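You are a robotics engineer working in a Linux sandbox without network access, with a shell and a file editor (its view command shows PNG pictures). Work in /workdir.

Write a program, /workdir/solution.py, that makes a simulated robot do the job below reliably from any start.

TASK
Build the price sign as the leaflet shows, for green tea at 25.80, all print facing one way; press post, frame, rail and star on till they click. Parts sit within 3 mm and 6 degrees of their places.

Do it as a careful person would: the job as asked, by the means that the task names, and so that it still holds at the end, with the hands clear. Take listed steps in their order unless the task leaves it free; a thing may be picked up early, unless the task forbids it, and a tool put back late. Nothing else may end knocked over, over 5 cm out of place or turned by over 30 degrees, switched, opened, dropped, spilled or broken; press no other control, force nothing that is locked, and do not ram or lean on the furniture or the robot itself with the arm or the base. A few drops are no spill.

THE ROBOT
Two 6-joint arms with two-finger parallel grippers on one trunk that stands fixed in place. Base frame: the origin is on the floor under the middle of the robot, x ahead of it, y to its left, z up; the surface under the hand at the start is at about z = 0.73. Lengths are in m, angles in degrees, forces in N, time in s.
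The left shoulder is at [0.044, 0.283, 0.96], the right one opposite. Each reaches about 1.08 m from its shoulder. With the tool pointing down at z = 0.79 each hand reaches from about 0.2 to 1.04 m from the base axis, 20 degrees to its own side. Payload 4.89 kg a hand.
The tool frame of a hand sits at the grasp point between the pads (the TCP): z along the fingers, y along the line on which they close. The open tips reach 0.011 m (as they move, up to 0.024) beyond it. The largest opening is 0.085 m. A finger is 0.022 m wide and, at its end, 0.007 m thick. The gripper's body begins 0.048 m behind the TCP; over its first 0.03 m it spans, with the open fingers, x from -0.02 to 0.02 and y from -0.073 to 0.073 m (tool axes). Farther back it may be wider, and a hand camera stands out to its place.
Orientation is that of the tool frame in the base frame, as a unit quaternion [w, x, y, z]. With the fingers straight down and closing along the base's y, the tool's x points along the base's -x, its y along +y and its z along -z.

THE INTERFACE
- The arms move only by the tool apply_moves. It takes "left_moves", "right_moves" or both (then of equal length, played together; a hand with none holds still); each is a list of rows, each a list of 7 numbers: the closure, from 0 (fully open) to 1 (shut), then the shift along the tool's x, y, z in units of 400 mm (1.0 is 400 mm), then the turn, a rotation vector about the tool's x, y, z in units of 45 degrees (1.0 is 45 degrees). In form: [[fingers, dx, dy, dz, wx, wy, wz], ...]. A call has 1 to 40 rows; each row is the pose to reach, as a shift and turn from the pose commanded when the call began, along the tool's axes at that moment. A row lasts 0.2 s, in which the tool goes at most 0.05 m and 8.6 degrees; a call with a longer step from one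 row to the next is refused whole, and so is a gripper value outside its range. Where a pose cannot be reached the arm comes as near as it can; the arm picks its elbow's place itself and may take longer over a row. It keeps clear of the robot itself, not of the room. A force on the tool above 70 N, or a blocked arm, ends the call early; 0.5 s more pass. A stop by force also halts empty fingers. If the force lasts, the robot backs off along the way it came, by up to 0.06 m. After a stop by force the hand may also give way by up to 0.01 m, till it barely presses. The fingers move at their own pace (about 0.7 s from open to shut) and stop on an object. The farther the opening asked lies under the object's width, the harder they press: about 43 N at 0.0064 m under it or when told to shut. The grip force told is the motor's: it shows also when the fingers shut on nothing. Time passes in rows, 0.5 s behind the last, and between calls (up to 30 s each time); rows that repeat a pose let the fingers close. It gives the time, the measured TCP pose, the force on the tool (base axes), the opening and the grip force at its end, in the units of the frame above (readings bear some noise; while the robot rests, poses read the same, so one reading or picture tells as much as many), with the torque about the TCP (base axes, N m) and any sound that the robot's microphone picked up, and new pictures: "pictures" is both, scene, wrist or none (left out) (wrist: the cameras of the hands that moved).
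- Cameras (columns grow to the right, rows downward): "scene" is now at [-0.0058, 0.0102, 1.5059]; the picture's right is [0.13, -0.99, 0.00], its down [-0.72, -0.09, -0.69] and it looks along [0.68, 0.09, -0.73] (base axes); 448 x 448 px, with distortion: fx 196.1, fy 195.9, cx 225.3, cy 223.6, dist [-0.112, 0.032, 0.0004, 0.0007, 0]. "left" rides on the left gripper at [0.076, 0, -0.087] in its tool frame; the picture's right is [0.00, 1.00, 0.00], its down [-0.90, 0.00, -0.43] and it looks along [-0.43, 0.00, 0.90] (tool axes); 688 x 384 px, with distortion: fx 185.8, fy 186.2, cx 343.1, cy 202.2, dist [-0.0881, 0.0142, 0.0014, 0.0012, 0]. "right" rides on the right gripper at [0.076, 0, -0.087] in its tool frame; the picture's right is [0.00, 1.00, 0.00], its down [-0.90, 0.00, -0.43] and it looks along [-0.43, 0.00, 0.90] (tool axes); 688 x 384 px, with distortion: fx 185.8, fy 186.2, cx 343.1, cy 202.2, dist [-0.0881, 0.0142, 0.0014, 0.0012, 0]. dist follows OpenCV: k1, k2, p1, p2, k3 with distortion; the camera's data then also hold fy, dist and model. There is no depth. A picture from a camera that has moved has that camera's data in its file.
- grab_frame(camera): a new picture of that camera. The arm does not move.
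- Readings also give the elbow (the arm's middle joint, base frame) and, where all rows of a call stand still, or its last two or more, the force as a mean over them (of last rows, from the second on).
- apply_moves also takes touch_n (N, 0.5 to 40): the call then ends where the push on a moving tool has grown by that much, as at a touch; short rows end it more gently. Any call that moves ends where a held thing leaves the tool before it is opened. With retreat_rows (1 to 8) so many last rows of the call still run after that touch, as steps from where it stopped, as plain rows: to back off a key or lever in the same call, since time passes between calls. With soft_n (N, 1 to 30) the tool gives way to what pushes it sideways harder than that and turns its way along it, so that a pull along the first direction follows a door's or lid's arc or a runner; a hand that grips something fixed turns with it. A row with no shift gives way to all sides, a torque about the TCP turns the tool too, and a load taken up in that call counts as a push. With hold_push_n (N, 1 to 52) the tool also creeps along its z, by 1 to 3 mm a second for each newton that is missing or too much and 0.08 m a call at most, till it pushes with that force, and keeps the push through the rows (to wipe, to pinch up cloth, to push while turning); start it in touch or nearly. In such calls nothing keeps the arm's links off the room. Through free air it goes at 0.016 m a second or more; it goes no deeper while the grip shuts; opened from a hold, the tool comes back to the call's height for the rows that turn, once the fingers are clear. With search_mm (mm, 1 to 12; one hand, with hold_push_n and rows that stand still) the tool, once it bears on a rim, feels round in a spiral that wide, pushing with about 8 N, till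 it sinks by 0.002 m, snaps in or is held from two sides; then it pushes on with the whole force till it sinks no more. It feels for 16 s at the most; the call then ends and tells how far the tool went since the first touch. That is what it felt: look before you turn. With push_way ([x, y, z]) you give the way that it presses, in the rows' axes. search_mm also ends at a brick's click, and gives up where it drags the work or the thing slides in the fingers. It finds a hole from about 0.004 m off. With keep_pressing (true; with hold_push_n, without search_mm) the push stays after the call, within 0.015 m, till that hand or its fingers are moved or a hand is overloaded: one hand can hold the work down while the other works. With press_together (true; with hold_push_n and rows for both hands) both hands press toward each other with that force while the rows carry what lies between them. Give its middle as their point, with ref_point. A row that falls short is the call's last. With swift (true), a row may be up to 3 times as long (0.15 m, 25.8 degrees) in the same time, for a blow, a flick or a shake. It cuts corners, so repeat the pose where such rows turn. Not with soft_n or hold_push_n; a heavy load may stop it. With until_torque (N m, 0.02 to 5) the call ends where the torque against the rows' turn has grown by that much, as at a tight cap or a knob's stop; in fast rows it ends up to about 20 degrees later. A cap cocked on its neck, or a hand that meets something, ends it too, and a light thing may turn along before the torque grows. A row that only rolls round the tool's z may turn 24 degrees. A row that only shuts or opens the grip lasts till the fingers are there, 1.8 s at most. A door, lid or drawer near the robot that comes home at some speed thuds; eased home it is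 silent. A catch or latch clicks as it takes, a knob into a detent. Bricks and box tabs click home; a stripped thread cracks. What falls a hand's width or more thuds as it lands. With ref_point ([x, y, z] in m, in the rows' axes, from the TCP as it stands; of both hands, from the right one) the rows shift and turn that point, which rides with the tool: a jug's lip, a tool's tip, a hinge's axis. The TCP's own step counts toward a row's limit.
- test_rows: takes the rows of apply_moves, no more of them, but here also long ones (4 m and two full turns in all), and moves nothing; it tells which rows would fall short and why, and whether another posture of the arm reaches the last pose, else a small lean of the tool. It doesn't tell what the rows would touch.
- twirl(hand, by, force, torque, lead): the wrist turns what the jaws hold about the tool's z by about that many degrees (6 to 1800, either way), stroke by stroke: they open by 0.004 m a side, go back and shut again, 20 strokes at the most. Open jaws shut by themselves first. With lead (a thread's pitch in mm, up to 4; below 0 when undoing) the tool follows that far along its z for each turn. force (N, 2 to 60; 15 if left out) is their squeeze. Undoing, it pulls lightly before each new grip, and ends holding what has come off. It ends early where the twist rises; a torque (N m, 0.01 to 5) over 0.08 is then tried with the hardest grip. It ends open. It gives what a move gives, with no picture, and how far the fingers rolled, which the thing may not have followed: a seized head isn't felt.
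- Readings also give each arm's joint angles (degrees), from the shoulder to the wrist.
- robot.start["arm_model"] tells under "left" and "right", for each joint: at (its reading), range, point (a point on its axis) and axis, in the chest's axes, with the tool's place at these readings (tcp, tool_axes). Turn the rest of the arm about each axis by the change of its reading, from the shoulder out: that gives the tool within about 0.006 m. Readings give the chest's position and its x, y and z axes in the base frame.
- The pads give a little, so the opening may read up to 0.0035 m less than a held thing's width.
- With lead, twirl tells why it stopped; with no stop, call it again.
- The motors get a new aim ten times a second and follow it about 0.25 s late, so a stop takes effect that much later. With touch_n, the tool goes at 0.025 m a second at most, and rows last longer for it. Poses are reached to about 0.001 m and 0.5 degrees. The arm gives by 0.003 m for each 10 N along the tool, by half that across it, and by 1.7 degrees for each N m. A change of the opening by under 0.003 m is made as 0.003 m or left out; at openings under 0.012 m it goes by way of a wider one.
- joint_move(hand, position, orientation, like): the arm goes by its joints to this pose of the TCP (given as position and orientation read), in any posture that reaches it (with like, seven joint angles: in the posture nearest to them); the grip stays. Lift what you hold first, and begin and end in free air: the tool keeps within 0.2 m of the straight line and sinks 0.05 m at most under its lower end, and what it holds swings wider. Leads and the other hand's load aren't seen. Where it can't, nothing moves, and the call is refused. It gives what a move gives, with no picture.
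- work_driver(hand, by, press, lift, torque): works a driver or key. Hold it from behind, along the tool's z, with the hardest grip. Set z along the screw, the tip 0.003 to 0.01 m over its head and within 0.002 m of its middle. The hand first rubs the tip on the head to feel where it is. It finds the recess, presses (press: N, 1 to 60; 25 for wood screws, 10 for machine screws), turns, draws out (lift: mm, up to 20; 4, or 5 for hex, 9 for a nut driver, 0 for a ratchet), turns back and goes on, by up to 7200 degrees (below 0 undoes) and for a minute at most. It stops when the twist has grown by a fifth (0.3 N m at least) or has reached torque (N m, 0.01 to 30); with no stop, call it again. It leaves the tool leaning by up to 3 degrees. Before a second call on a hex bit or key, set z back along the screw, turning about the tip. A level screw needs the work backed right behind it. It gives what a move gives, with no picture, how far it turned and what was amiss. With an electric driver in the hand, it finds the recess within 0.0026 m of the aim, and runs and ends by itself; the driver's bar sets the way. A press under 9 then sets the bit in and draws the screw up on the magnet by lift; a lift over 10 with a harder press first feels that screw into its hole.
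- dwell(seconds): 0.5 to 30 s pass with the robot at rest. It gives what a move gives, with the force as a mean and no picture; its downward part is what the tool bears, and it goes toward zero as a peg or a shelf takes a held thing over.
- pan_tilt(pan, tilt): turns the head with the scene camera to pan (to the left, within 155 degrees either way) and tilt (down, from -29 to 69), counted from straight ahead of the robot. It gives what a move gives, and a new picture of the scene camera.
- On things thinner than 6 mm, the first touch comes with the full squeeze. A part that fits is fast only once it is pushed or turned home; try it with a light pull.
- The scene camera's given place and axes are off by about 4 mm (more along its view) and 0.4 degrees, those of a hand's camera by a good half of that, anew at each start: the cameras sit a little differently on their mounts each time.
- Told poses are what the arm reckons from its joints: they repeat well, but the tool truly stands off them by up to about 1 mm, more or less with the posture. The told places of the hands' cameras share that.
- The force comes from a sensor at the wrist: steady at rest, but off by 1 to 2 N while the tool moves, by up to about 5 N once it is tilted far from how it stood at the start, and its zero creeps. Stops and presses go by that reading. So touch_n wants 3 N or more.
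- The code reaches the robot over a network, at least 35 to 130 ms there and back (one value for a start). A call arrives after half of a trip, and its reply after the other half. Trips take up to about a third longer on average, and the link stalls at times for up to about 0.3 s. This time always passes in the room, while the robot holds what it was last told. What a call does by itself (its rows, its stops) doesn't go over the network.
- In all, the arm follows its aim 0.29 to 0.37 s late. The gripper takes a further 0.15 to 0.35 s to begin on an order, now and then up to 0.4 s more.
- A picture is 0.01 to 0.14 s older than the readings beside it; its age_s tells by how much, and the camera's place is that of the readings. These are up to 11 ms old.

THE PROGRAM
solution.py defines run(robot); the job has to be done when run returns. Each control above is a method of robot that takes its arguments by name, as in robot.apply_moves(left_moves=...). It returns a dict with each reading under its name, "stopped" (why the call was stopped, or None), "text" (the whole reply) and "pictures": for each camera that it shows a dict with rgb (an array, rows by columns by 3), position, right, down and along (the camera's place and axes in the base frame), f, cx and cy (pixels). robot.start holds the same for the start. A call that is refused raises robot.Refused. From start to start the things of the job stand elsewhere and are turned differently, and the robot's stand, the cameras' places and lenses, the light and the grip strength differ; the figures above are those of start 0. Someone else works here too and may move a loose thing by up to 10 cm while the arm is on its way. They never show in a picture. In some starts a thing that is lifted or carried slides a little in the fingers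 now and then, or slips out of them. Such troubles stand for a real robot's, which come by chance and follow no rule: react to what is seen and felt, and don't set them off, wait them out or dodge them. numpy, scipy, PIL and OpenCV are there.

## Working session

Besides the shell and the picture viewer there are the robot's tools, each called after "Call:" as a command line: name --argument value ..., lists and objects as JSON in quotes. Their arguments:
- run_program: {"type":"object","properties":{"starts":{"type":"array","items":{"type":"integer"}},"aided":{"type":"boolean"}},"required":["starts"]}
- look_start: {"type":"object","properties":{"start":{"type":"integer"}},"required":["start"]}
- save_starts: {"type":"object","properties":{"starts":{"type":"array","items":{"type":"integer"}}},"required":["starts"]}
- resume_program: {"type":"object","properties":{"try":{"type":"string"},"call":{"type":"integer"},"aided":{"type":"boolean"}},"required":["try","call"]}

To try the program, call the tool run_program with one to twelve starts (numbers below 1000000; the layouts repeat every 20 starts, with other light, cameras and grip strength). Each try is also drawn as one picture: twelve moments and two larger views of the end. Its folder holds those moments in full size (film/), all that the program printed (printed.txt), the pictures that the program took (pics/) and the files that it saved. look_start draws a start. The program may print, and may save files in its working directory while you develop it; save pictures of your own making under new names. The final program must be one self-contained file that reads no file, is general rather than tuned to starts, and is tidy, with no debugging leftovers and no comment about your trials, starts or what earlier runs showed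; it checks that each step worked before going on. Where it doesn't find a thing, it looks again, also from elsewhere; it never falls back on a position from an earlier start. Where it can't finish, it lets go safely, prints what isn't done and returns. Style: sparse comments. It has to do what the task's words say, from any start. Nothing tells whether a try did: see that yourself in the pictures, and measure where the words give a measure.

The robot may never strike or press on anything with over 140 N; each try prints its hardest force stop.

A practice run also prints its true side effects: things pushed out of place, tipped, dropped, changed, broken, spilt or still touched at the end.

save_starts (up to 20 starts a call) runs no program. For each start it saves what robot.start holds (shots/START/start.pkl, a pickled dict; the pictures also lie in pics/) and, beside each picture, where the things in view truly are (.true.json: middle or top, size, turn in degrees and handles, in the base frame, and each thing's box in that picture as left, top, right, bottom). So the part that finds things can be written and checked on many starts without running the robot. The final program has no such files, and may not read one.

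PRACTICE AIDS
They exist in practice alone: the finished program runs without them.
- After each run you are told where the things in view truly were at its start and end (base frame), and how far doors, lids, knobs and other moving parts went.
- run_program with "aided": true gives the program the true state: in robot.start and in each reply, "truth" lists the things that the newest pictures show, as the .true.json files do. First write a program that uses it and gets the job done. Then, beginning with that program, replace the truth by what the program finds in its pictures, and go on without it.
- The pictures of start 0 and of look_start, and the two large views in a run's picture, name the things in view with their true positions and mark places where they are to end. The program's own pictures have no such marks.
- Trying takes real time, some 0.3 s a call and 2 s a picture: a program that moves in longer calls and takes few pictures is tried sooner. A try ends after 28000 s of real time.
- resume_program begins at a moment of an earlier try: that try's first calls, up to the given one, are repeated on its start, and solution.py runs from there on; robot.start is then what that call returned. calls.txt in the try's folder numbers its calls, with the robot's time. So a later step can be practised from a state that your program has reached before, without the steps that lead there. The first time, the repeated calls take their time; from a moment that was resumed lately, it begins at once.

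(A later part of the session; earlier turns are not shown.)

```bash
cd /workdir && sed -n 1,330p src/g_job.py
```

```text
# ---------------------------------------------------------------- the job

class Grip:
    """A way to hold a part: the tool's pose in the part's frame, and the width between the pads.
    It is given by the tips' deepest point (mm). With a roll the hand comes in askew, and the pads turn the part."""

    def __init__(self, tips, width, tilt=0, flip=0, cost=0.0, axes=np.eye(4), roll=0):
        self.width, self.cost = width * MM, cost
        ends = mm(*tips) @ axes @ mm(z=11 * abs(np.sin(np.radians(tilt)))) @ turn("y", tilt) @ DOWN @ turn("z", 180 * flip)
        self.T = ends @ shift(z=-tip(self.width))
        self.approach = ends @ shift(z=-0.003) @ turn("x", roll) @ shift(z=0.003 - tip(self.width))


def make_grips():
    """The grips with which each part can be put in its place."""

    def family(tips, width, tilts=(0, 12, -12, 24, -24), cost=0.0, **more):
        return [Grip(tips, width, t, flip, cost + abs(t) / 20, **more) for t in tilts for flip in (0, 1)]

    grips = {"foot": family((0, 0, 16), 30.7) + family((0, 0, 16), 30.7, axes=turn("z", 90)),
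             "post": [Grip((8 - 11 * np.cos(np.radians(t)), 0, 52 - 11 * np.sin(np.radians(t))), 20, -t, flip,
                           abs(t - 45) / 20 + 0.3 * (1 - flip)) for t in (45, 35, 55, 65) for flip in (0, 1)],
             "frame": family((0, 14, 68), 15.2),
             "card": family((0, 0, 38), 4),
             "rail": family((0, 0, 4), 23),
             "star": family((0, 0, 36), 6)}
    for roll in (8, -8, 15, -15):
        grips["rail"] += family((0, 0, 4 + abs(roll) / 4), 23, (0,), abs(roll) / 12, roll=roll)
    for mark in PRICE:
        grips[mark] = [g for x in (0, 8, -8) if mark != "." or x == 0
                       for g in family((x, 0, 40), 6, (0, 10, -10), abs(x) / 20)]
    return grips


def pinches(name, down=None):
    """All sorts of grips on a part, cheaper near its middle; if a way is given, those that point roughly along it."""
    thing, found = THINGS[name], []
    middle = np.average(thing.solid.c, axis=0, weights=thing.solid.h.prod(1)) / MM
    for c, h, jaws in zip(thing.holds.c / MM, thing.holds.h / MM, thing.jaws):
        for y, z in itertools.product(np.eye(3)[["xyz".index(a) for a in jaws]], np.r_[np.eye(3), -np.eye(3)]):
            x = np.cross(y, z)
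            if not x.any() or h @ y > 39:
                continue
            span, depth = h @ abs(x), 2 * h @ abs(z)
            places = np.unique(np.r_[np.clip((middle - c) @ x + np.array([0, 15, -15, 30, -30, 55, -55, 95, -95]), 4 - span, span - 4),
                                     [span + 2, -span - 2] * int(span < 35)])
            for along, bite, tilt in itertools.product(places, (17, 10, 5.2, 3.3), (0, 25, -25, 50, -50)):
                way = -z * np.cos(np.radians(tilt)) - x * np.sin(np.radians(tilt))
                if bite < depth + 4 and (down is None or way @ down > 0.45):
                    tips = c + along * x + (depth / 2 - bite) * z
                    brink = (along * np.sign(tilt) > span - 12 >= -4) + (abs(along) > span) + (h @ y > 35)
                    cost = np.linalg.norm(tips - middle) / 60 + 4 / min(bite, depth) + abs(tilt) / min(5 * bite, 50) + brink
                    found += [Grip(tips, 2 * h @ y, tilt, flip, cost, pose(R=np.c_[x, y, z])) for flip in (0, 1)]
    return found


def fingers_fit(name, grip, width):
    """Whether the fingers, this far open, pass a part on their way to a grip, and close on nothing else of it."""
    solid, opened = THINGS[name].solid, hand_boxes(width).skin(0.006)
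    margin = min(0.0028, 0.4 * (width - grip.width))
    return (solid.distance(apply(grip.T, hand_boxes(grip.width + 0.002).skin(0.006))).min() > 0
            and all(solid.distance(apply(grip.approach @ shift(z=-d), opened)).min() > margin for d in (0, 0.02, 0.04)))


def room_between(first, width, second):
    """The gap that is left while one hand closes in for the second grip and the other, so wide, leaves the first.
    There is none if they would have to face each other."""
    if first[:3, 2] @ second.approach[:3, 2] < -0.77:
        return 0.0
    leaving, coming = hand_boxes(width + 0.009), hand_boxes(min(second.width + 0.02, OPEN)).skin(0.009)
    return min(leaving.at(first @ shift(z=-a)).distance(apply(second.approach @ shift(z=-b), coming)).min()
               for a, b in ((0, 0), (0, 0.025), (0, 0.05), (0.025, 0), (0.05, 0)))


class Step:
    """Where a part goes on the first of its guides, how deep it goes in, and whether it clicks."""

    def __init__(self, name, guides, place, depth, clicks=False, turns=(0,)):
        self.name, self.guides, self.depth, self.clicks = name, guides, depth * MM, clicks
        self.places = [place @ turn("z", a) for a in turns]


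def make_steps():
    tiles = [Step(mark, ["frame"], mm(x, -16, 24), 18.5) for mark, x in zip(PRICE, (TILE_EDGES[1:] + TILE_EDGES[:-1]) / 2)]
    return [Step("post", ["foot"], mm(z=12), 21, True, (0, 90, 180, 270)),
            Step("frame", ["foot", "post"], mm(z=72), 16, True),
            *sorted(tiles, key=lambda step: step.name != "."),
            Step("card", ["frame"], mm(0, 14, 87.5), 58.5),
            Step("rail", ["frame"], mm(0, 14, 135.5), 11, True, (0, 180)),
            Step("star", ["frame", "rail"], mm(0, 14, 151.5), 12, True)]


GRIPS, STEPS = make_grips(), make_steps()
BACK_OFF = 0.05
ATTITUDES = Rotation.random(500, random_state=1).as_matrix()


class Handler(Bench):
    """Takes loose things, passes them from hand to hand and sets them down."""

    def opening(self, hand, name, grip):
        """The opening with which the hand can close in on a part, or None."""
        goal = self.poses[name] @ grip.approach
        if apply(goal, hand_boxes(grip.width).skin(1.0))[:, 2].min() < TABLE + 0.0003:
            return None
        if self.arms[hand].solve(raised(goal, 0.04)) is None or self.gauge(hand, grip.width, [name])(goal) < 0.0003:
            return None
        for spare in (0.02, 0.011, 0.006)[:3 if name in self.stray else 2]:
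            width = min(grip.width + spare, OPEN)
            clearance = self.gauge(hand, width, [name])
            if (all(clearance(goal @ shift(z=-d)) > 0.0005 + d / 12 for d in (0.0, 0.015, 0.03, BACK_OFF))
                    and fingers_fit(name, grip, width)):
                return width
        return None

    def delivers(self, hand, name, grip, width, targets, rise):
        """Whether the hand, with this grip, can lower a part to one of the targets from so far above and let go."""
        clearance = self.gauge(hand, width + 0.008, [name], loaded=False)
        return any(all(clearance(raised(goal, d)) > 0.001 for d in np.linspace(0, rise, 4))
                   and clearance(goal @ shift(z=-BACK_OFF)) > 0.001 for goal in (T @ grip for T in targets))

    def final_grips(self, hand, name, targets, rise):
        return [g for g in GRIPS[name] if self.delivers(hand, name, g.T, g.width, targets, rise)]

    def effort(self, hand, T, grip):
        """The cost of a grip on a part at T; grips like one that has missed cost more."""
        goal = T @ grip.approach
        missed = sum(np.linalg.norm(goal[:3, 3] - M[:3, 3]) < 0.025 and abs(goal[:3, 1] @ M[:3, 1]) > 0.8 for M in self.missed)
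        return grip.cost + self.strain(hand, goal) + 1.5 * missed

    def plan(self, name, targets, rise):
        """The easiest hand, grip and opening for taking a part straight to one of the targets."""
        T = self.poses[name]
        options = [(self.effort(h, T, g) + self.strain(h, P @ g.T), h, g, P) for h in HANDS for g in GRIPS[name] for P in targets]
        for _, hand, grip, target in cheapest(options):
            width = self.opening(hand, name, grip)
            if width and self.delivers(hand, name, grip.T, grip.width, [target], rise):
                return hand, grip, width
        return None

    def plan_any(self, name, targets, rise):
        """The easiest hand, grip and opening for picking a part up at all, best so that the other hand can take it."""
        T, grips = self.poses[name], pinches(name, -self.poses[name][2, :3])
        finals = {h: self.final_grips(h, name, targets, rise) for h in HANDS}
        flips = [F for F in (THINGS[name].flips if name in self.unread else [np.eye(4)]) if F[1, 1] > 0]
        plans = []
        for cost, hand, grip in cheapest([(self.effort(h, T, g), h, g) for h in HANDS for g in grips]):
            if len(plans) >= 25 or plans and cost > min(p[0] for p in plans):
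                break
            width = self.opening(hand, name, grip)
            if width:
                onward = [any(room_between(F @ grip.T, grip.width, g) > 0.008 for g in finals[OTHER[hand]]) for F in flips]
                plans.append((cost + 2 * (1 - np.mean(onward)) + 0.01 / (width - grip.width), hand, grip, width))
        return cheapest(plans)[0][1:] if plans else None

    def close_up(self, name, hand, again):
        """Looks at a part from near by: from its front if it stands in its place, else from several sides."""
        centre, T = self.middle(name), self.poses[name]
        distance = 0.17 + 0.5 * np.ptp(THINGS[name].skin, axis=0).max() / 2
        if name in self.stray or again:
            views = self.look_round(spaced(apply(T, THINGS[name].skin), 30), distance, 2, [name], again)
        else:
            outward = np.degrees(np.arctan2(centre[1] - 0.4 * SIDE[hand], centre[0]))
            facing = outward + wrap(2 * (np.degrees(np.arctan2(T[1, 1], T[0, 1])) - outward)) / 2 * (abs(T[2, 1]) < 0.7)
            yaws = sorted(facing + np.arange(-60, 61, 20), key=lambda a: abs(a - facing) + 0.7 * abs(a - outward))
            self.fingers(hand, OPEN)
            views = self.glance(hand, self.vantage(hand, centre, distance, yaws, 38))
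        spread = leeway(5, 5, 4, 6, 6, 6) if name in self.stray else leeway(5, 5, 3, 2, 2, 4)
        found = [(self.refit(name, views, spread), self.poses[name])]
        for y in (0, 14) if name == "frame" else ():
            found += [(self.refit(name, views, start=T @ mm(y=y) @ turn("z", 180) @ mm(y=-y)) - 0.05, self.poses[name])]
        quality, self.poses[name] = max(found, key=lambda f: f[0])
        if not quality > 0:
            self.mistaken.append((name, centre))
            raise Trouble(f"the {name} is not where it was")
        if name in self.unread:
            self.read_print(name, views)
        elif name == "rail":
            self.poses[name] = tab_side(self.poses[name], views, self.standing([name]))
        elif name in FRONTS and not again and print_match(name, self.poses[name], views[0], self.standing([name])) < -0.06:
            raise Trouble(f"the print of the {name} is not where it was")
        elif name in GLYPHS:
            scores = np.max([digit_scores(view, self.poses[name]) for view in views], axis=0)
            if scores.max() > max(scores[list(GLYPHS).index(name)] + 0.05, 0.6):
                raise Trouble(f"another tile stands in the place of the {name}")
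        self.home[name] = self.poses[name]
        return views

    def pinch(self, name, hand, grip, width):
        """Closes in on a part and grips it. For one that lies flat the bevelled tips must go right down."""
        goal, fallen = self.poses[name] @ grip.approach, name in self.stray and not self.holder(name)
        self.line(hand, goal @ shift(z=-BACK_OFF + 0.01))
        self.line(hand, goal @ shift(z=0.002 * fallen), 0.005, touch_n=6)
        if apart(self.tool[hand], goal)[0] < 0.003:
            self.fingers(hand, 0.0)
            if -0.004 - 0.06 * grip.width < self.width[hand] - grip.width < 0.003 and self.width[hand] > EMPTY:
                self.held[hand] = (name, grip.T @ twist(untwist(inv(goal) @ self.tool[hand]) * [1, 0, 1, 0, 1, 0]))
                return
            self.fingers(hand, width)
        self.line(hand, goal @ shift(z=-BACK_OFF))
        self.missed += [goal] * fallen
        raise Trouble(f"the grip on the {name} missed")

    def pick_up(self, name, targets, rise, again):
        plan = self.plan(name, targets, rise)
        views = self.close_up(name, plan[0] if plan else self.nearest_hand(name), again)
        plan = self.plan(name, targets, rise) or self.plan_any(name, targets, rise)
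        if not plan:
            raise Trouble(f"no way to take the {name}")
        hand, grip, width = plan
        self.fingers(hand, width)
        self.travel(hand, self.poses[name] @ grip.approach @ shift(z=-BACK_OFF))
        view, others = self.look(hand), self.standing([name], True)
        if fit(THINGS[name].shape, self.poses[name], [view], leeway(3, 3, 2, 2, 2, 3), others, 10.0, False)[1][0] < 0.6 * SEEN:
            if not again % 2:
                raise Trouble(f"the {name} is not where it was")
        self.refit(name, views + [view], leeway(2, 2, 2, 1.5, 1.5, 2), ends=False)
        self.pinch(name, hand, grip, width)
        self.slots.pop(name, None)
        clearance, T = self.gauge(hand), self.tool[hand]
        rise = max((0.035, 0.02, 0.008), key=lambda d: min(clearance(raised(T, d)), 0.003)) if name in self.stray else 0.035
        self.line(hand, raised(T, rise), 0.01)
        return hand

    def let_go(self, hand):
        name = self.held[hand][0]
        self.poses[name] = self.carried(hand)
        self.held[hand] = None
        self.fingers(hand, self.width[hand] + 0.009)
        self.line(hand, self.tool[hand] @ shift(z=-BACK_OFF), 0.015)

    def set_down(self, hand, target):
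        name, grip = self.held[hand]
        self.travel(hand, raised(target @ grip, 0.04))
        self.line(hand, raised(target @ grip, 0.022), 0.01)
        self.line(hand, raised(target @ grip, -0.008), 0.004, touch_n=6)
        self.let_go(hand)
        self.poses[name] = target

    def open_spots(self):
        """Points of the table, in reach of both hands, that have little standing near them."""
        spots = np.stack(np.meshgrid(np.arange(max(self.area[0, 0] + 0.13, 0.38), 0.72, 0.02),
                                     np.arange(-0.3, 0.31, 0.02), [TABLE]), -1).reshape(-1, 3)
        room = np.minimum(self.standing().distance(spots + [0, 0, 0.03]), 0.12) - 0.1 * np.abs(spots[:, 1])
        chosen = []
        for spot in spots[np.argsort(-room)]:
            if len(chosen) < 3 and all(np.linalg.norm(spot - other) > 0.12 for other in chosen):
                chosen.append(spot)
        return chosen

    def put_away(self, hand, targets=()):
        """Sets down what the hand holds: at one of the targets, or else on an open part of the table."""
        (name, grip), targets = self.held[hand], list(targets)
        for spot, yaw in itertools.product(self.open_spots(), (0, 90, -90, 45, -45)):
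            T = turn("z", yaw) @ DOWN @ inv(grip)
            points = apply(T, THINGS[name].skin)
            targets.append(shift(*spot - [*points[:, :2].mean(0), min(points[:, 2].min(), -tip(0) - 0.002)]) @ T)
        clearance = self.gauge(hand)
        for target in targets:
            above = raised(target @ grip, 0.04)
            if (self.delivers(hand, name, grip, self.width[hand], [target], 0.04) and clearance(above) > 0.01
                    and self.route(hand, above)):
                return self.set_down(hand, target)
        raise Trouble(f"no place to set the {name} down")

    def meet(self, hand, partners, width):
        """Brings the held part over open table, such that the other hand, so far open, can reach one of these
        poses relative to it. Gives the number of that pose, or None."""
        (name, grip), other = self.held[hand], OTHER[hand]
        self.park(other)
        places = [raised(shift(*spot), height) for spot in self.open_spots() for height in (0.16, 0.25, 0.34)]
        centred, options = shift(*-THINGS[name].skin.mean(0)), []
        for (k, partner), R in itertools.product(enumerate(partners), ATTITUDES):
            ways = np.array([R @ grip[:3, 2], R @ partner[:3, 2]])
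            if ways[:, 2].max() < 0.3 and ways[:, 0].min() > -0.5 and SIDE[hand] * (ways[0, 1] - ways[1, 1]) < 0.3:
                for P in (place @ pose(R=R) @ centred for place in places):
                    cost = self.strain(hand, P @ grip) + self.strain(other, P @ partner) + ways.sum(0) @ (-0.3, 0, 0.7)
                    options.append((cost + 2 * abs(P[1, 3]) + 2 * P[2, 3] + 0.1 * k, k, P))
        mine, theirs, failures = self.gauge(hand), self.gauge(other, width), 0
        backs = [shift(z=-d) for d in (0, BACK_OFF, 2 * BACK_OFF)]
        for _, k, P in cheapest(options)[:400]:
            if all(mine(P @ grip @ B) > 0.03 and theirs(P @ partners[k] @ B) > 0.025 for B in backs):
                beside = self.gauge(other, width, [name], P @ grip)
                if all(beside(P @ partners[k] @ B) > 0.004 for B in backs):
                    if self.reaches(hand, P @ grip):
                        self.fingers(other, width)
                        return k
                    failures += 1
                    if failures > 3:
                        break
        return None

    def measure(self, hand, views):
        """Finds how the held part sits in the hand."""
        name = self.held[hand][0]
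        pads, found = self.tool[hand] @ shift(z=tip(self.width[hand]) - 0.008), []
        for angle in (0, 12, -12, 25, -25, 45, -45):
            start = pads @ turn("y", angle) @ inv(pads) @ self.carried(hand)
            found.append((self.refit(name, views, leeway(4, 4, 4, 4, 4, 4), start, False) - abs(angle) / 300, self.poses[name]))
            if found[0][0] > 0.65:
                break
        quality, self.poses[name] = max(found, key=lambda f: f[0])
        if not quality > 0:
            raise Trouble(f"the {name} does not show in the hand")
        if name in self.unread:
            self.read_print(name, views)
        self.held[hand] = (name, inv(self.poses[name]) @ self.tool[hand])

    def show_print(self, hand, again):
        """Holds a part up to the other hand's camera, to learn which way round it is."""
        name, other = self.held[hand][0], OTHER[hand]
        face = FRONTS[name][0]
        distance = 0.16 + 0.2 * np.ptp(face, axis=0).max()
        for side in np.roll([90, -90], again):
            looks = [pose(face.mean(0)) @ turn("x", side) @ aimed((0, 0, 0), distance, yaw, pitch)
                     for pitch in (20, -20, 40, -38) for yaw in (0, 90, 180, 270)]
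            own = hand_boxes(self.width[hand]).at(self.held[hand][1])
            looks = [T for T in looks if np.mean(own.hits((T @ MOUNT)[:3, 3], face[::7]) > 1) > 0.5
                     and own.distance(apply(T, hand_boxes(OPEN).skin(0.01))).min() > 0.015][:10]
            k = self.meet(hand, looks, OPEN) if name in self.unread else None
            if k is not None:
                self.travel(other, self.carried(hand) @ looks[k])
                self.measure(hand, [self.look(other), self.look(hand)])
        if name in self.unread:
            raise Trouble(f"the print on the {name} cannot be read")

    def hand_over(self, hand, targets, rise):
        """Passes the held part to the other hand, in a final grip or in one from which it can be passed back."""
```

```bash
cd /workdir && sed -n 331,610p src/g_job.py
```

```text
        (name, grip), other = self.held[hand], OTHER[hand]
        gap = lambda g: room_between(grip, self.width[hand], g)
        options = [(g.cost - 100 * min(gap(g), 0.02), g) for g in self.final_grips(other, name, targets, rise) if gap(g) > 0.005]
        grips = [g for _, g in cheapest(options)]
        if not grips:
            finals = self.final_grips(hand, name, targets, rise)
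            grips = list(itertools.islice((g for g in sorted(pinches(name), key=lambda g: g.cost)
                                           if gap(g) > 0.008 and fingers_fit(name, g, min(g.width + 0.02, OPEN))
                                           and any(room_between(g.T, g.width, f) > 0.008 for f in finals)), 4))
        grips = [g for g in grips if g.width == grips[0].width][:8]
        width = min(grips[0].width + 0.02, OPEN) if grips else OPEN
        k = self.meet(hand, [g.approach for g in grips], width)
        if k is None:
            raise Trouble(f"the other hand cannot take the {name}")
        grip = grips[k]
        self.travel(other, self.carried(hand) @ grip.approach @ shift(z=-2 * BACK_OFF))
        views = [self.look(hand), self.look(other)]
        self.measure(hand, views)
        self.line(other, self.carried(hand) @ grip.approach @ shift(z=-BACK_OFF), 0.015)
        self.measure(hand, views + [self.look(other)])
        self.pinch(name, other, grip, width)
        self.let_go(hand)
        self.park(hand)
        return other

    def fetch(self, name, targets, rise, again):
        """Gets a part into a hand that can bring it to one of the targets."""
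        hand = self.holder(name) or self.pick_up(name, targets, rise, again)
        if name in self.unread:
            self.show_print(hand, again)
        for _ in range(3):
            grip = self.held[hand][1]
            if (any(close(g.T, grip, 0.02, 20) for g in GRIPS[name])
                    and self.delivers(hand, name, grip, self.width[hand], targets, rise)):
                return hand
            hand = self.hand_over(hand, targets, rise)
        raise Trouble(f"no good grip on the {name}")


class Job(Handler):
    """Puts the sign together."""

    def site(self):
        """A free place for the sign, where both hands reach it and see its two faces."""
        others = self.standing(["foot"])
        room = Boxes.spans([(-130, 130, -75, 75, 20, 100)]).skin(0.02)
        places = [shift(x, y, TABLE) @ turn("z", 180) for x in np.arange(max(self.area[0, 0] + 0.13, 0.38), 0.6, 0.01)
                  for y in np.arange(-0.1, 0.16, 0.01)]
        return max(places, key=lambda T: min(others.distance(apply(T, room)).min(), 0.07)
                   - 0.1 * abs(T[1, 3] - 0.02) - 0.1 * abs(T[0, 3] - 0.45))

    def set_foot(self, again):
        site = self.site()
        if self.holder("foot") or not close(self.poses["foot"], site, 0.02, 10):
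            self.set_down(self.fetch("foot", [site], 0.04, again), site)
        for hand in HANDS:
            self.fingers(hand, OPEN)
            if not self.calibrate(hand):
                raise Trouble("the foot is not where it was")
            self.park(hand)
        self.built.append("foot")

    def find_sign(self):
        name = "frame" if "frame" in self.built else "foot"
        before, centre, views = self.poses[name], self.middle(name), []
        for again in range(2):
            views += self.look_about(centre, self.built, again)
            T = self.search(name, views, centre[:2, None] + [-0.15, 0.15], [before],
                            stances=[shift(z=before[2, 3] - TABLE)], skip=self.built)
            if T is not None:
                for part in self.built:
                    self.poses[part] = T @ inv(before) @ self.poses[part]
                return
        raise Trouble("the sign is lost")

    def witness(self, hand, target, beside, again):
        """Puts the free hand where its camera sees the sign from its own side."""
        s = SIDE[hand]
        self.fingers(hand, OPEN)
        across = wrap(2 * (heading(self.poses["foot"]) + 90 + 90 * s)) / 2 - 90 * s
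        yaws = across + s * np.roll([0, 20, -20, 40, 60], -again)
        for pitch in (60, 45):
            if self.reaches(hand, self.vantage(hand, target, 0.25, yaws, pitch, beside)):
                return
        raise Trouble("no view of the sign")

    def aligner(self, step, hand):
        """A function that measures the held part and the sign together, with both hands' cameras, and tells
        whether the part showed."""
        sign, grip = {name: self.poses[name] for name in self.built}, self.held[hand][1]
        pivot = pose(self.middle(step.guides[0]))
        pads = shift(z=tip(self.width[hand]) - 0.008)
        moved = lambda x: pivot @ twist(x[:6]) @ inv(pivot)
        slid = lambda x: pads @ twist(x[6:12]) @ inv(pads) @ inv(grip)
        level = 0.2 if step.guides[0] == "foot" else 0.7
        spread = np.r_[leeway(3, 3, 1.5, level, level, 2), leeway(4, 0.5, 8, 0.5, 1.5, 0.5), leeway(1, 1, 2, 0.15, 0.15, 0.15)]
        last, count = np.zeros(18), 1 + len(step.guides)
        merit = lambda x, quality: mean(quality[::count]) + 0.3 * mean(quality) - 2 * abs(x[8] - last[8])

        def align():
            own, other = self.look(hand), self.look(OTHER[hand])
            tool, items = self.tool[hand], []
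            for view, camera in ((own, lambda x: inv(own.T)), (other, lambda x: inv(other.T @ twist(x[12:])))):
                items.append((view, THINGS[step.name].shape, lambda x, c=camera: c(x) @ tool @ slid(x)))
                items += [(view, THINGS[n].shape, lambda x, c=camera, T=sign[n]: c(x) @ moved(x) @ T) for n in step.guides]
            others = self.standing(step.guides, True)
            x, quality = adjust(items, spread, others, 10.0, last.copy())
            for down, tilt in ((5, 0), (10, 0), (15, 0), (20, 0), (-6, 0), (0, 7), (0, -7)):
                if not quality[::count].min() > 0.75:
                    guess = np.r_[x[:6], leeway(0, 0, down, 0, tilt, 0), x[12:]]
                    x, quality = max((x, quality), adjust(items, spread, others, 6.0, guess), key=lambda f: merit(*f))
            part, *guides = quality[count:]
            if not np.nanmax(guides + [0]) > SEEN:
                raise SignMoved("the sign is not where it was")
            if not part > SEEN:
                x[6:12] = last[6:12]
            last[:] = x
            self.poses.update({name: moved(x) @ T for name, T in sign.items()})
            self.held[hand] = (step.name, inv(slid(x)))
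            return part > SEEN

        return align

    def clicked(self):
        return any("snap" in sound or "click" in sound for sound in self.heard)

    def push(self, hand, force, **options):
        self.follow(hand, [self.tool[hand]] * 4, hold_push_n=force, push_way=(-self.tool[hand][2, :3]).tolist(), **options)

    def press_home(self, hand, forces):
        """Pushes harder and harder till it clicks."""
        height = self.tool[hand][2, 3]
        for force in forces:
            if not self.clicked() and self.tool[hand][2, 3] > height - 0.005:
                self.push(hand, force)

    def insert(self, step, hand, again):
        """Lowers the held part into its place and lets go of it there."""
        name, guide = step.name, step.guides[0]
        place = min(step.places, key=lambda P: self.strain(hand, self.poses[guide] @ P @ self.held[hand][1]))
        seat = lambda: self.poses[guide] @ place
        above = lambda height: raised(seat() @ self.held[hand][1], height)
        short = lambda: self.tool[hand][2, 3] - above(0)[2, 3]
        top = max(apply(self.poses[n], THINGS[n].skin)[:, 2].max() for n in self.built)
        self.travel(hand, above(max(step.depth, top - seat()[2, 3]) + 0.02))
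        target = apply(raised(seat(), step.depth + 0.01), THINGS[name].skin.mean(0))
        self.witness(OTHER[hand], target, above(step.depth / 2), again)
        align = self.aligner(step, hand)
        seen = align()
        self.heard.clear()
        for attempt in range(3):
            for _ in range(3):
                hover = step.depth + (0.006 if seen else 0.02)
                self.line(hand, above(max(short(), hover)), 0.01)
                self.line(hand, above(hover), 0.02)
                before, seen_before, seen = above(0), seen, align()
                if seen == seen_before and close(before, above(0), 0.002, 1.5):
                    break
            if not seen and not again:
                raise Trouble(f"the {name} does not show in the hand")
            self.settle(hand, above(step.depth + (0.004 if seen else 0.018)))
            touched = self.line(hand, above(-0.01), 0.003, touch_n=6)
            self.note("touch", step, hand, above(0))  # dev
            if touched and short() > 0.004 and attempt:
                self.push(hand, 10, search_mm=3 + attempt)
                self.note("search", step, hand, above(0))  # dev
            if touched and short() < 0.004:
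                break
            self.line(hand, raised(self.tool[hand], step.depth + 0.006 - short()), 0.006)
        else:
            raise Trouble(f"the {name} does not go in")
        if step.clicks:
            self.press_home(hand, (15, 22) if name == "post" else (15, 22, 32, 42, 50))
            self.note("pushed", step, hand, above(0))  # dev
        self.let_go(hand)
        self.poses[name] = self.poses[guide] @ step.places[0]

    def press_on_top(self, name):
        """Presses a part that sits in its place home, with the shut fingers."""
        top = self.poses[name] @ (mm(0, 14, 87) if name == "frame" else shift(z=THINGS[name].skin[:, 2].max()))
        options = [(h, top @ DOWN @ shift(z=-tip(0)) @ turn("z", a)) for h in HANDS for a in (0, 90, 180, 270)]
        options = [(h, T) for h, T in options if self.gauge(h, 0.0)(raised(T, 0.01)) > 0.002]
        if options:
            hand, T = min(options, key=lambda o: self.strain(*o))
            self.fingers(hand, 0.0)
            self.travel(hand, raised(T, 0.02))
            if self.line(hand, raised(T, -0.005), 0.003, touch_n=6):
                self.press_home(hand, (25, 35, 45, 52))
            self.line(hand, raised(T, 0.04))

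    def shows(self, name, view):
        """Whether a picture shows a part in its place on the sign."""
        quality = fit(THINGS[name].shape, self.poses[name], [view], leeway(1, 1, 1, 2, 2, 1),
                      self.standing([name], True), 4.0, False)[1]
        return not quality[0] < SEEN

    def mount_part(self, step, again):
        name, targets = step.name, [self.poses[step.guides[0]] @ place for place in step.places]
        if self.holder(name) or not any(close(self.poses[name], T, 0.004, 6) for T in targets):
            hand = self.fetch(name, targets, step.depth + 0.02, again)
            self.insert(step, hand, again)
            if not self.shows(name, self.look(OTHER[hand])):
                raise Trouble(f"the {name} did not stay in its place")
        if step.clicks and not self.clicked():
            self.press_on_top(name)
            if not self.clicked() and again < 2:
                raise Trouble(f"the {name} did not click")
            self.doubts += [f"no click was heard from the {name}"] * (not self.clicked())
        self.built.append(name)

    def persist(self, name, action):
        """Tries a step several times, each time finding anew what was not where it should be."""
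        lost, failures = None, 0
        for _ in range(16):
            try:
                if isinstance(lost, SignMoved):
                    self.find_sign()
                elif self.holder(name) and failures == 3:
                    self.stray.add(name)
                    self.put_away(self.holder(name))
                if lost and not self.holder(name):
                    self.find_again(name, failures)
                return action(failures)
            except (Trouble, self.robot.Refused) as trouble:
                lost, failures = trouble, 0 if isinstance(trouble, Dropped) else failures + 1
                if failures > 6:
                    break
        raise Trouble(lost)

    def sort_tiles(self, again):
        if not self.read_tiles(again):
            raise Trouble("the tiles cannot be read")

    def prepare(self):
        self.survey()
        self.persist("foot", self.set_foot)
        self.persist("full rack", self.sort_tiles)

    def build(self):
        self.prepare()
        for step in STEPS:
            self.heard.clear()
            self.persist(step.name, lambda again: self.mount_part(step, again))
        self.inspect()

    def inspect(self):
        """Looks the finished sign over from its front."""
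        frame, views = self.poses["frame"], []
        hand, yaw = "left" if frame[1, 1] < 0 else "right", heading(frame) + 90
        self.park(OTHER[hand])
        self.fingers(hand, OPEN)
        for x in (-60, 60):
            views += self.glance(hand, self.vantage(hand, apply(frame, (x * MM, 0, 0.11)), 0.2, yaw + np.array([0, 20, -20]), 60))
        items = [(v, THINGS["frame"].shape, lambda x, v=v: inv(v.T) @ frame @ twist(x)) for v in views]
        x = adjust(items, leeway(3, 3, 2, 1, 1, 2), self.standing(["frame"], True))[0]
        for name in FRONTS:
            T = frame @ twist(x) @ inv(frame) @ self.poses[name]
            self.note2(name, T, views)  # dev
            if name in GLYPHS:
                right = any(digit_scores(v, T).argmax() == list(GLYPHS).index(name) for v in views)
            else:
                right = any(print_match(name, T, v, self.standing([name], True)) > 0 for v in views)
            if not right:
                self.doubts.append(f"the print of the {name} was not seen on the sign's front")

    def clear_hands(self):
        for loaded, hand in itertools.product((True, False), HANDS):
            try:
                if loaded and self.held[hand]:
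                    self.put_away(hand, [self.home[self.held[hand][0]]])
                elif not loaded:
                    self.park(hand)
            except (Trouble, self.robot.Refused) as trouble:
                self.doubts.append(str(trouble))
```

```bash
cd /workdir && cat seg.sh sm.sh; ls runs | tail -20; cat dev.py | head -80
```

```text
#!/bin/bash
# seg.sh run part [width] [exclude]: the log of one part
awk -v p="$2" '/=====/{split($3,a,"_"); on=(a[1]==p)} on' /workdir/runs/$1/log.txt | grep -vE "${4:-  fit |TROUBLE in (mount_part|pick_up|insert|show_print|hand_over)|=====}" | sed -e 's/array//g; s/, dtype=float32//g; s/; the commanded.*//' | cut -c1-${3:-170}
#!/bin/bash
# sm.sh runprefix : one-line-per-event summary of the recoveries
for d in /workdir/runs/$1*; do echo "## $(basename $d)"; grep -E "DELIBERATE|left the tool|GAVE|TROUBLE in (mount_part|set_foot|sort_tiles|find_again|find_sign|put_away|pinch)|handed|put away|pressed on|Traceback|Error|REFUSED|^\[[0-9]+\] search [^ ]+ off" $d/log.txt | grep -v "has left the" | sed -E 's/DELIBERATE DROP ([^ ]+).*/DROP \1/; s/ +reply.*left the tool.*/ SLIP/; s/TROUBLE in [a-z_]+ //; s/handed over to.*/ho/; s/ off goal.*//' | cut -c1-110 | tr '\n' ';' | cut -c1-${2:-1500}; echo; done
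021_start46
021_start47
021_start48
021_start49
022_start50
022_start51
022_start52
022_start53
022_start54
022_start55
022_start56
022_start57
022_start58
022_start59
023_start60
023_start62
023_start63
023_start67
023_start69
023_start74
import glob,pickle,json,time,sys
src=''.join(open(f).read() for f in sorted(glob.glob('/workdir/src/[a-y]_*.py')))
exec(compile(src,'src','exec'),globals())
np.set_printoptions(precision=4,suppress=True,linewidth=170)
def q2T(p,q): return pose(p,Rotation.from_quat([q[1],q[2],q[3],q[0]]).as_matrix())
def picT(p):
    u,_,vt=np.linalg.svd(np.array([p['right'],p['down'],p['along']]).T); return pose(p['position'],u@vt)
def ldv(f,hand='left',corr=np.eye(4)):
    d=pickle.load(open(f,'rb')); p=d['pic']; l=d['last']
    tool=q2T(l[hand+'_position'],l[hand+'_orientation'])
    hid=hand_boxes(l[hand+'_width'],False).at(tool) if 'hand_boxes' in globals() else None
    v=View(p,picT(p)@corr,hand,tool,hid); v.raw=p['rgb']; v.truth=d['truth']; return v
def draw(v,things,sc=3,crop=None,gam=0.7,boxes=None,pad=15,sets=None):
    im=cv2.resize((255*(getattr(v,'raw',v.rgb)/255.)**gam).astype(np.uint8),None,fx=sc,fy=sc,interpolation=cv2.INTER_CUBIC)
    al=[]
    for s,T in things:
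        e=Edges(v,s,inv(v.T)@T,Boxes(),2); al.append(e.uv)
        _,w=e.match(np.zeros(len(e.p)),0.7) if len(e.p) else (0,[])
        for uv,o,ww in zip(e.uv,e.outline,w):
            cv2.circle(im,tuple(np.round(((uv+.5)*sc-.5)*8).astype(int)),8,((0,255,255) if o else (255,255,0)) if ww>0.25 else (0,0,255),-1,cv2.LINE_AA,3)
    if boxes is not None:
        for c,h,R in zip(boxes.c,boxes.h,boxes.R):
            for k in range(3):
                t,a,b=np.roll(np.eye(3),-k,axis=0)
                for n in (a+b,a-b,b-a,-a-b):
                    P=c+(h*(n+np.linspace(-1,1,12)[:,None]*t))@R.T
                    P=P[apply(inv(v.T),P)[:,2]>0.01]
                    if len(P)>1: cv2.polylines(im,[np.clip((v.project(P)+.5)*sc-.5,-9000,9000).astype(np.int32)],False,(255,0,255),1)
    if crop=='auto':
        a=np.concatenate(al)
        crop=[*np.maximum(a.min(0)-pad,0),*(a.max(0)+pad)] if len(a) else None
    if crop is not None: im=im[int(crop[1]*sc):int(crop[3]*sc),int(crop[0]*sc):int(crop[2]*sc)]
    return im
def sheet(ims,name='a',W=1600):
    rows=[[]]
    for i in ims:
        i=i[:,:W]
        if sum(j.shape[1]+4 for j in rows[-1])+i.shape[1]>W and rows[-1]: rows.append([])
        rows[-1].append(i)
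    out=[]
    for r in rows:
        H=max(i.shape[0] for i in r)+4; a=np.hstack([cv2.copyMakeBorder(i,0,H-i.shape[0],0,4,0) for i in r]); out.append(a)
    W=max(a.shape[1] for a in out)
    cv2.imwrite(f'/workdir/v/{name}.png',np.vstack([cv2.copyMakeBorder(a,0,0,0,W-a.shape[1],0) for a in out])[:,:,::-1])
def edge_report(shape,items,minn=6):
    # per straight edge: best shift along its two normals, in mm
    keys={}
    for v,C in items:
        e=Edges(v,shape,C,Boxes(),3)
        if not len(e.p): continue
        g,w=e.match(np.zeros(len(e.p)),1.2)
        for j,i in enumerate(e.index):
            p=shape.p[i]; t=shape.t[i]; k=(tuple(np.round((p-t*(p@t))*1000,1)+0.),tuple(np.round(t,2)+0.))
            J=[((v.pixels(apply(C,p+1e-3*n))-e.uv[j])@e.n[j]) for n in (shape.n1[i],shape.n2[i])]
            keys.setdefault(k,[shape.n1[i],shape.n2[i],[]])[2].append((*J,g[j],w[j]))
    for k,(n1,n2,r) in sorted(keys.items(),key=lambda a:(a[0][1],a[0][0])):
        r=np.array(r); w=r[:,3]
        if w.sum()<minn: continue
        H=r[:,:2].T@(r[:,:2]*w[:,None])+np.eye(2)*0.3; d=np.linalg.solve(H,r[:,:2].T@(w*r[:,2])); sd=np.sqrt(np.diag(np.linalg.inv(H)))*0.6
        print('xyz'[int(np.argmax(np.abs(k[1])))],np.array(k[0]),'->',np.round(np.array(k[0])+d[0]*n1+d[1]*n2,1),'sd',np.round(np.abs(sd[0]*n1+sd[1]*n2),1),'n',int(w.sum()),'/',len(w))
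def rect(v,T,ax,val,ur,vr,res=0.25,gam=0.7,tick=10,flip=False):
    # plane of T's frame: ax = 'xz' etc, the third coordinate = val (mm)
    a=np.arange(ur[0],ur[1],res); b=np.arange(vr[1],vr[0],-res)
    P=np.full((len(b),len(a),3),float(val)); P[...,'xyz'.index(ax[0])]=a[None]; P[...,'xyz'.index(ax[1])]=b[:,None]
    m=v.project(apply(T,P*MM)).astype(np.float32)
    im=cv2.remap((255*(getattr(v,'raw',v.rgb)/255.)**gam).astype(np.uint8),m[...,0],m[...,1],cv2.INTER_CUBIC)
    if tick:
        for u in np.arange(np.ceil(ur[0]/tick)*tick,ur[1],tick):
            x=int(round((u-ur[0])/res))
            if u%(2*tick)==0 or tick/res>30: cv2.putText(im,'%d'%u,(x-8,10),0,0.35,(255,255,0),1)
            for w in np.arange(np.ceil(vr[0]/tick)*tick,vr[1],tick):
                y=int(round((vr[1]-w)/res)); cv2.drawMarker(im,(x,y),(0,255,255),0,3)
        for w in np.arange(np.ceil(vr[0]/tick)*tick,vr[1],tick): cv2.putText(im,'%d'%w,(0,int((vr[1]-w)/res)+3),0,0.35,(255,255,0),1)
    return im
def rawfit(shape,T,vs,spread=[.003]*3+[.02]*3,reach=8,others=None):
    x,q,C,_=adjust([(v,shape,(lambda x,v=v: inv(v.T)@T@twist(x))) for v in vs],spread,others,reach); return T@twist(x),q
def mkview(d):
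    v=View.__new__(View); v.__dict__.update(d); b=Boxes(); b.__dict__.update(d['hidden']); v.hidden=b; v.rgb=v.rgb.astype(np.float32); return v
def ldsurvey(f):
    vs,ext=pickle.load(open(f,'rb')); return [mkview(d) for d in vs],ext
```

```bash
cd /workdir && cat t7.py r7.sh; grep -n -E "search star|DELIB|TRUTH moved orange" runs/023_start63/log.txt | cut -c1-220 | head -30
```

```text
# t7.py [glob] [case numbers]: finder regression on the drops of earlier runs (first look_about after each trouble)
exec(open('dev.py').read())
import re,os
def calls(V,c0,c1): return [n for n in V if c0<=(lambda d:d['call'] if isinstance(d,dict) else d.call)(dict.__getitem__(V,n))<=c1]
def cases(pat):
    for f in sorted(glob.glob(f'runs/{pat}/log.txt')):
        run=f.split('/')[1]; truth={}; c0=None; seen={}
        for l in open(f):
            m=re.match(r'\[(\d+)\] (.*)',l)
            if not m: continue
            c,t=int(m[1]),m[2]
            k=re.match(r'TRUTH moved (.*?) \[.*-> (\[.*\])',t)
            if k: truth[k[1]]=eval(k[2])
            if t.startswith('====='): tag=t.split()[1]
            if t.startswith('TROUBLE in mount_part'): c0=c
            k=re.match(r'search (\S+) \[',t)
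            if k and c0 and k[1] in [s.name for s in STEPS] and NAMES[k[1]] in truth:
                seen[k[1]]=seen.get(k[1],0)+1
                if seen[k[1]]<=3 and c-c0<14: yield run,tag,k[1],c0,c,truth[NAMES[k[1]]]
                c0=c
def load(case):
    run,tag,name,c0,c,truth=case; V=ldrun(run); j=ldjob(run,tag); views=[V[n] for n in calls(V,c0+1,c)]
    j.poses=dict(views[0].poses); j.held={h:None for h in HANDS}; j.mistaken=[]; j.missed=[]
    return j,name,views
if __name__=='__main__':
    C=list(cases(sys.argv[1] if len(sys.argv)>1 else '01[5-9]*')); sel=sys.argv[2:]
    for i,case in enumerate(C):
        if sel and not (str(i) in sel or sel[0]=='%%%d'%(i%2)): continue
        j,name,views=load(case); c=j.middle(name); t=time.time()
        T=j.search(name,views,c[:2,None]+[-0.18,0.18],[],loose=True)
        e=np.nan if T is None else np.linalg.norm(centre(name,T)-case[-1])*1e3
        print(i,case[0],name,case[4],len(views),'best %.2f err %.1f'%(j.scores.max(),e),'' if e<4 else 'BAD off %.0f %s'%(np.linalg.norm((c-case[-1])[:2])*1e3,case[-1]),'%.0fs'%(time.time()-t),flush=True)
(OMP_NUM_THREADS=1 python3 t7.py "$1" %0 > /tmp/a.txt 2>&1 &  OMP_NUM_THREADS=1 python3 t7.py "$1" %1 > /tmp/b.txt 2>&1; wait); sort -n /tmp/[ab].txt | awk '{printf "%s:%s %s/%s%s | ", $1,$3,$7,$9,($10=="BAD"?" BAD":"")}'
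8:[17] search star [0.93 0.81 0.76 0.5  0.45 0.41] [ 826.5 -171.9  772.6] yaw -88.0 lean 0.8 truth [0.827, -0.169, 0.772] -90.0
9:[17] search star rack [1.25 0.72 0.95 1.01 0.67 0.62] [ 828.8 -136.4  738.4] yaw -89.3 lean 0.4
115:[142] DELIBERATE DROP . [0.46 0.11 0.95]
208:[311] DELIBERATE DROP yuan [ 0.67 -0.11  1.01]
319:[390] DELIBERATE DROP card [0.71 0.4  0.81]
364:[439] DELIBERATE DROP rail [0.54 0.33 0.97]
404:[495] DELIBERATE DROP star [0.54 0.02 0.95]
405:[496] TRUTH moved orange star [0.541, 0.022, 0.982] -153.0 -> [0.553, -0.067, 0.737] 173.0 93
410:[511] search star [ 0.3   0.27  0.27  0.27  0.22  0.3   0.23  0.23  0.77  0.21  0.22  0.1   0.05 -0.05] None
411:[522] search star [0.28 0.27 0.28 0.25 0.21 0.18 0.17 0.17 0.21 0.51 0.11 0.13 0.1  0.07] None
412:[536] search star [ 0.28  0.27  0.25  0.2   0.19  0.14  0.15  0.15 -0.22 -0.22 -0.33 -0.38 -0.43 -0.48] None
415:[546] search star [ 0.27  0.27  0.27  0.22  0.21  0.22  0.14  0.16  0.21  0.22  0.18  0.1   0.13 -0.  ] None
416:[557] search star [0.27 0.27 0.25 0.23 0.26 0.18 0.18 0.19 0.65 0.23 0.55 0.18 0.34 0.5 ] None
417:[571] search star [ 0.27  0.27  0.19  0.16  0.22  0.19  0.19  0.16 -0.15 -0.21 -0.18 -0.24 -0.51 -0.57] None
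420:[581] search star [ 0.28  0.27  0.29  0.28  0.31  0.26  0.27  0.22  0.05 -0.1  -0.1  -0.1  -0.2  -0.24] None
421:[592] search star [ 0.28  0.27  0.23  0.23  0.19  0.22  0.2   0.24  0.52 -0.01 -0.09  0.29  0.24 -0.19] None
422:[606] search star [ 0.28  0.27  0.25  0.24  0.24  0.24  0.2   0.18  0.1  -0.17 -0.24 -0.24 -0.21 -0.31] None
425:[616] search star [ 0.29  0.27  0.3   0.18  0.27  0.2   0.21  0.16  0.7   0.22  0.32  0.03  0.18 -0.04] None
426:[627] search star [0.28 0.27 0.27 0.2  0.17 0.16 0.19 0.19 0.73 0.83 0.7  0.68 0.84 0.89] [ 690.8 -174.   783.1] yaw -23.3 lean 16.5 truth [0.553, -0.067, 0.735] 173.0
434:[641] search star rack [1.12 1.34 0.6  0.45 0.5  0.51 0.36] [ 826.8 -134.4  742.6] yaw -89.7 lean 0.2 truth [0.826, -0.134, 0.742] -90.0
435:[641] search star [0.27 0.33 0.24 0.27 0.2  0.21 0.2  0.16 0.46 0.29 0.33 0.22 0.19 0.15] None
436:[650] search star rack [1.13 1.38 0.6  0.84 0.58 0.49 0.48] [ 826.8 -134.2  742.7] yaw -89.7 lean 0.2 truth [0.826, -0.134, 0.742] -90.0
437:[650] search star [ 0.28  0.32  0.35  0.25  0.24  0.21  0.25  0.24 -0.3  -0.32 -0.33 -0.33 -0.43 -0.35] None
438:[664] search star rack [1.13 1.39 0.59 1.18 0.83 0.36 0.45] [ 827.  -134.1  742.3] yaw -89.7 lean 0.1 truth [0.826, -0.134, 0.742] -90.0
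439:[664] search star [ 0.27  0.38  0.21  0.19  0.18  0.21  0.17  0.2  -0.42 -0.32 -0.35 -0.47 -0.47 -0.48] None
442:[672] search star rack [1.13 1.39 0.62 0.47 0.53 0.67 0.54] [ 826.4 -134.3  743.3] yaw -89.8 lean 0.1 truth [0.826, -0.134, 0.742] -90.0
443:[672] search star [ 0.28  0.31  0.34  0.31  0.29  0.23  0.2   0.23 -0.34 -0.36 -0.33 -0.38 -0.39 -0.4 ] None
444:[681] search star rack [1.18 1.44 0.63 0.69 0.46 0.55 0.48] [ 826.6 -134.4  743. ] yaw -89.8 lean 0.1 truth [0.826, -0.134, 0.742] -90.0
445:[681] search star [ 0.28  0.33  0.47  0.25  0.24  0.26  0.18  0.18 -0.19 -0.24 -0.19 -0.19 -0.32 -0.29] None
446:[695] search star rack [1.14 1.41 0.62 1.18 0.45 0.88 0.41] [ 826.7 -134.2  742.7] yaw -89.9 lean 0.2 truth [0.826, -0.134, 0.742] -90.0
```

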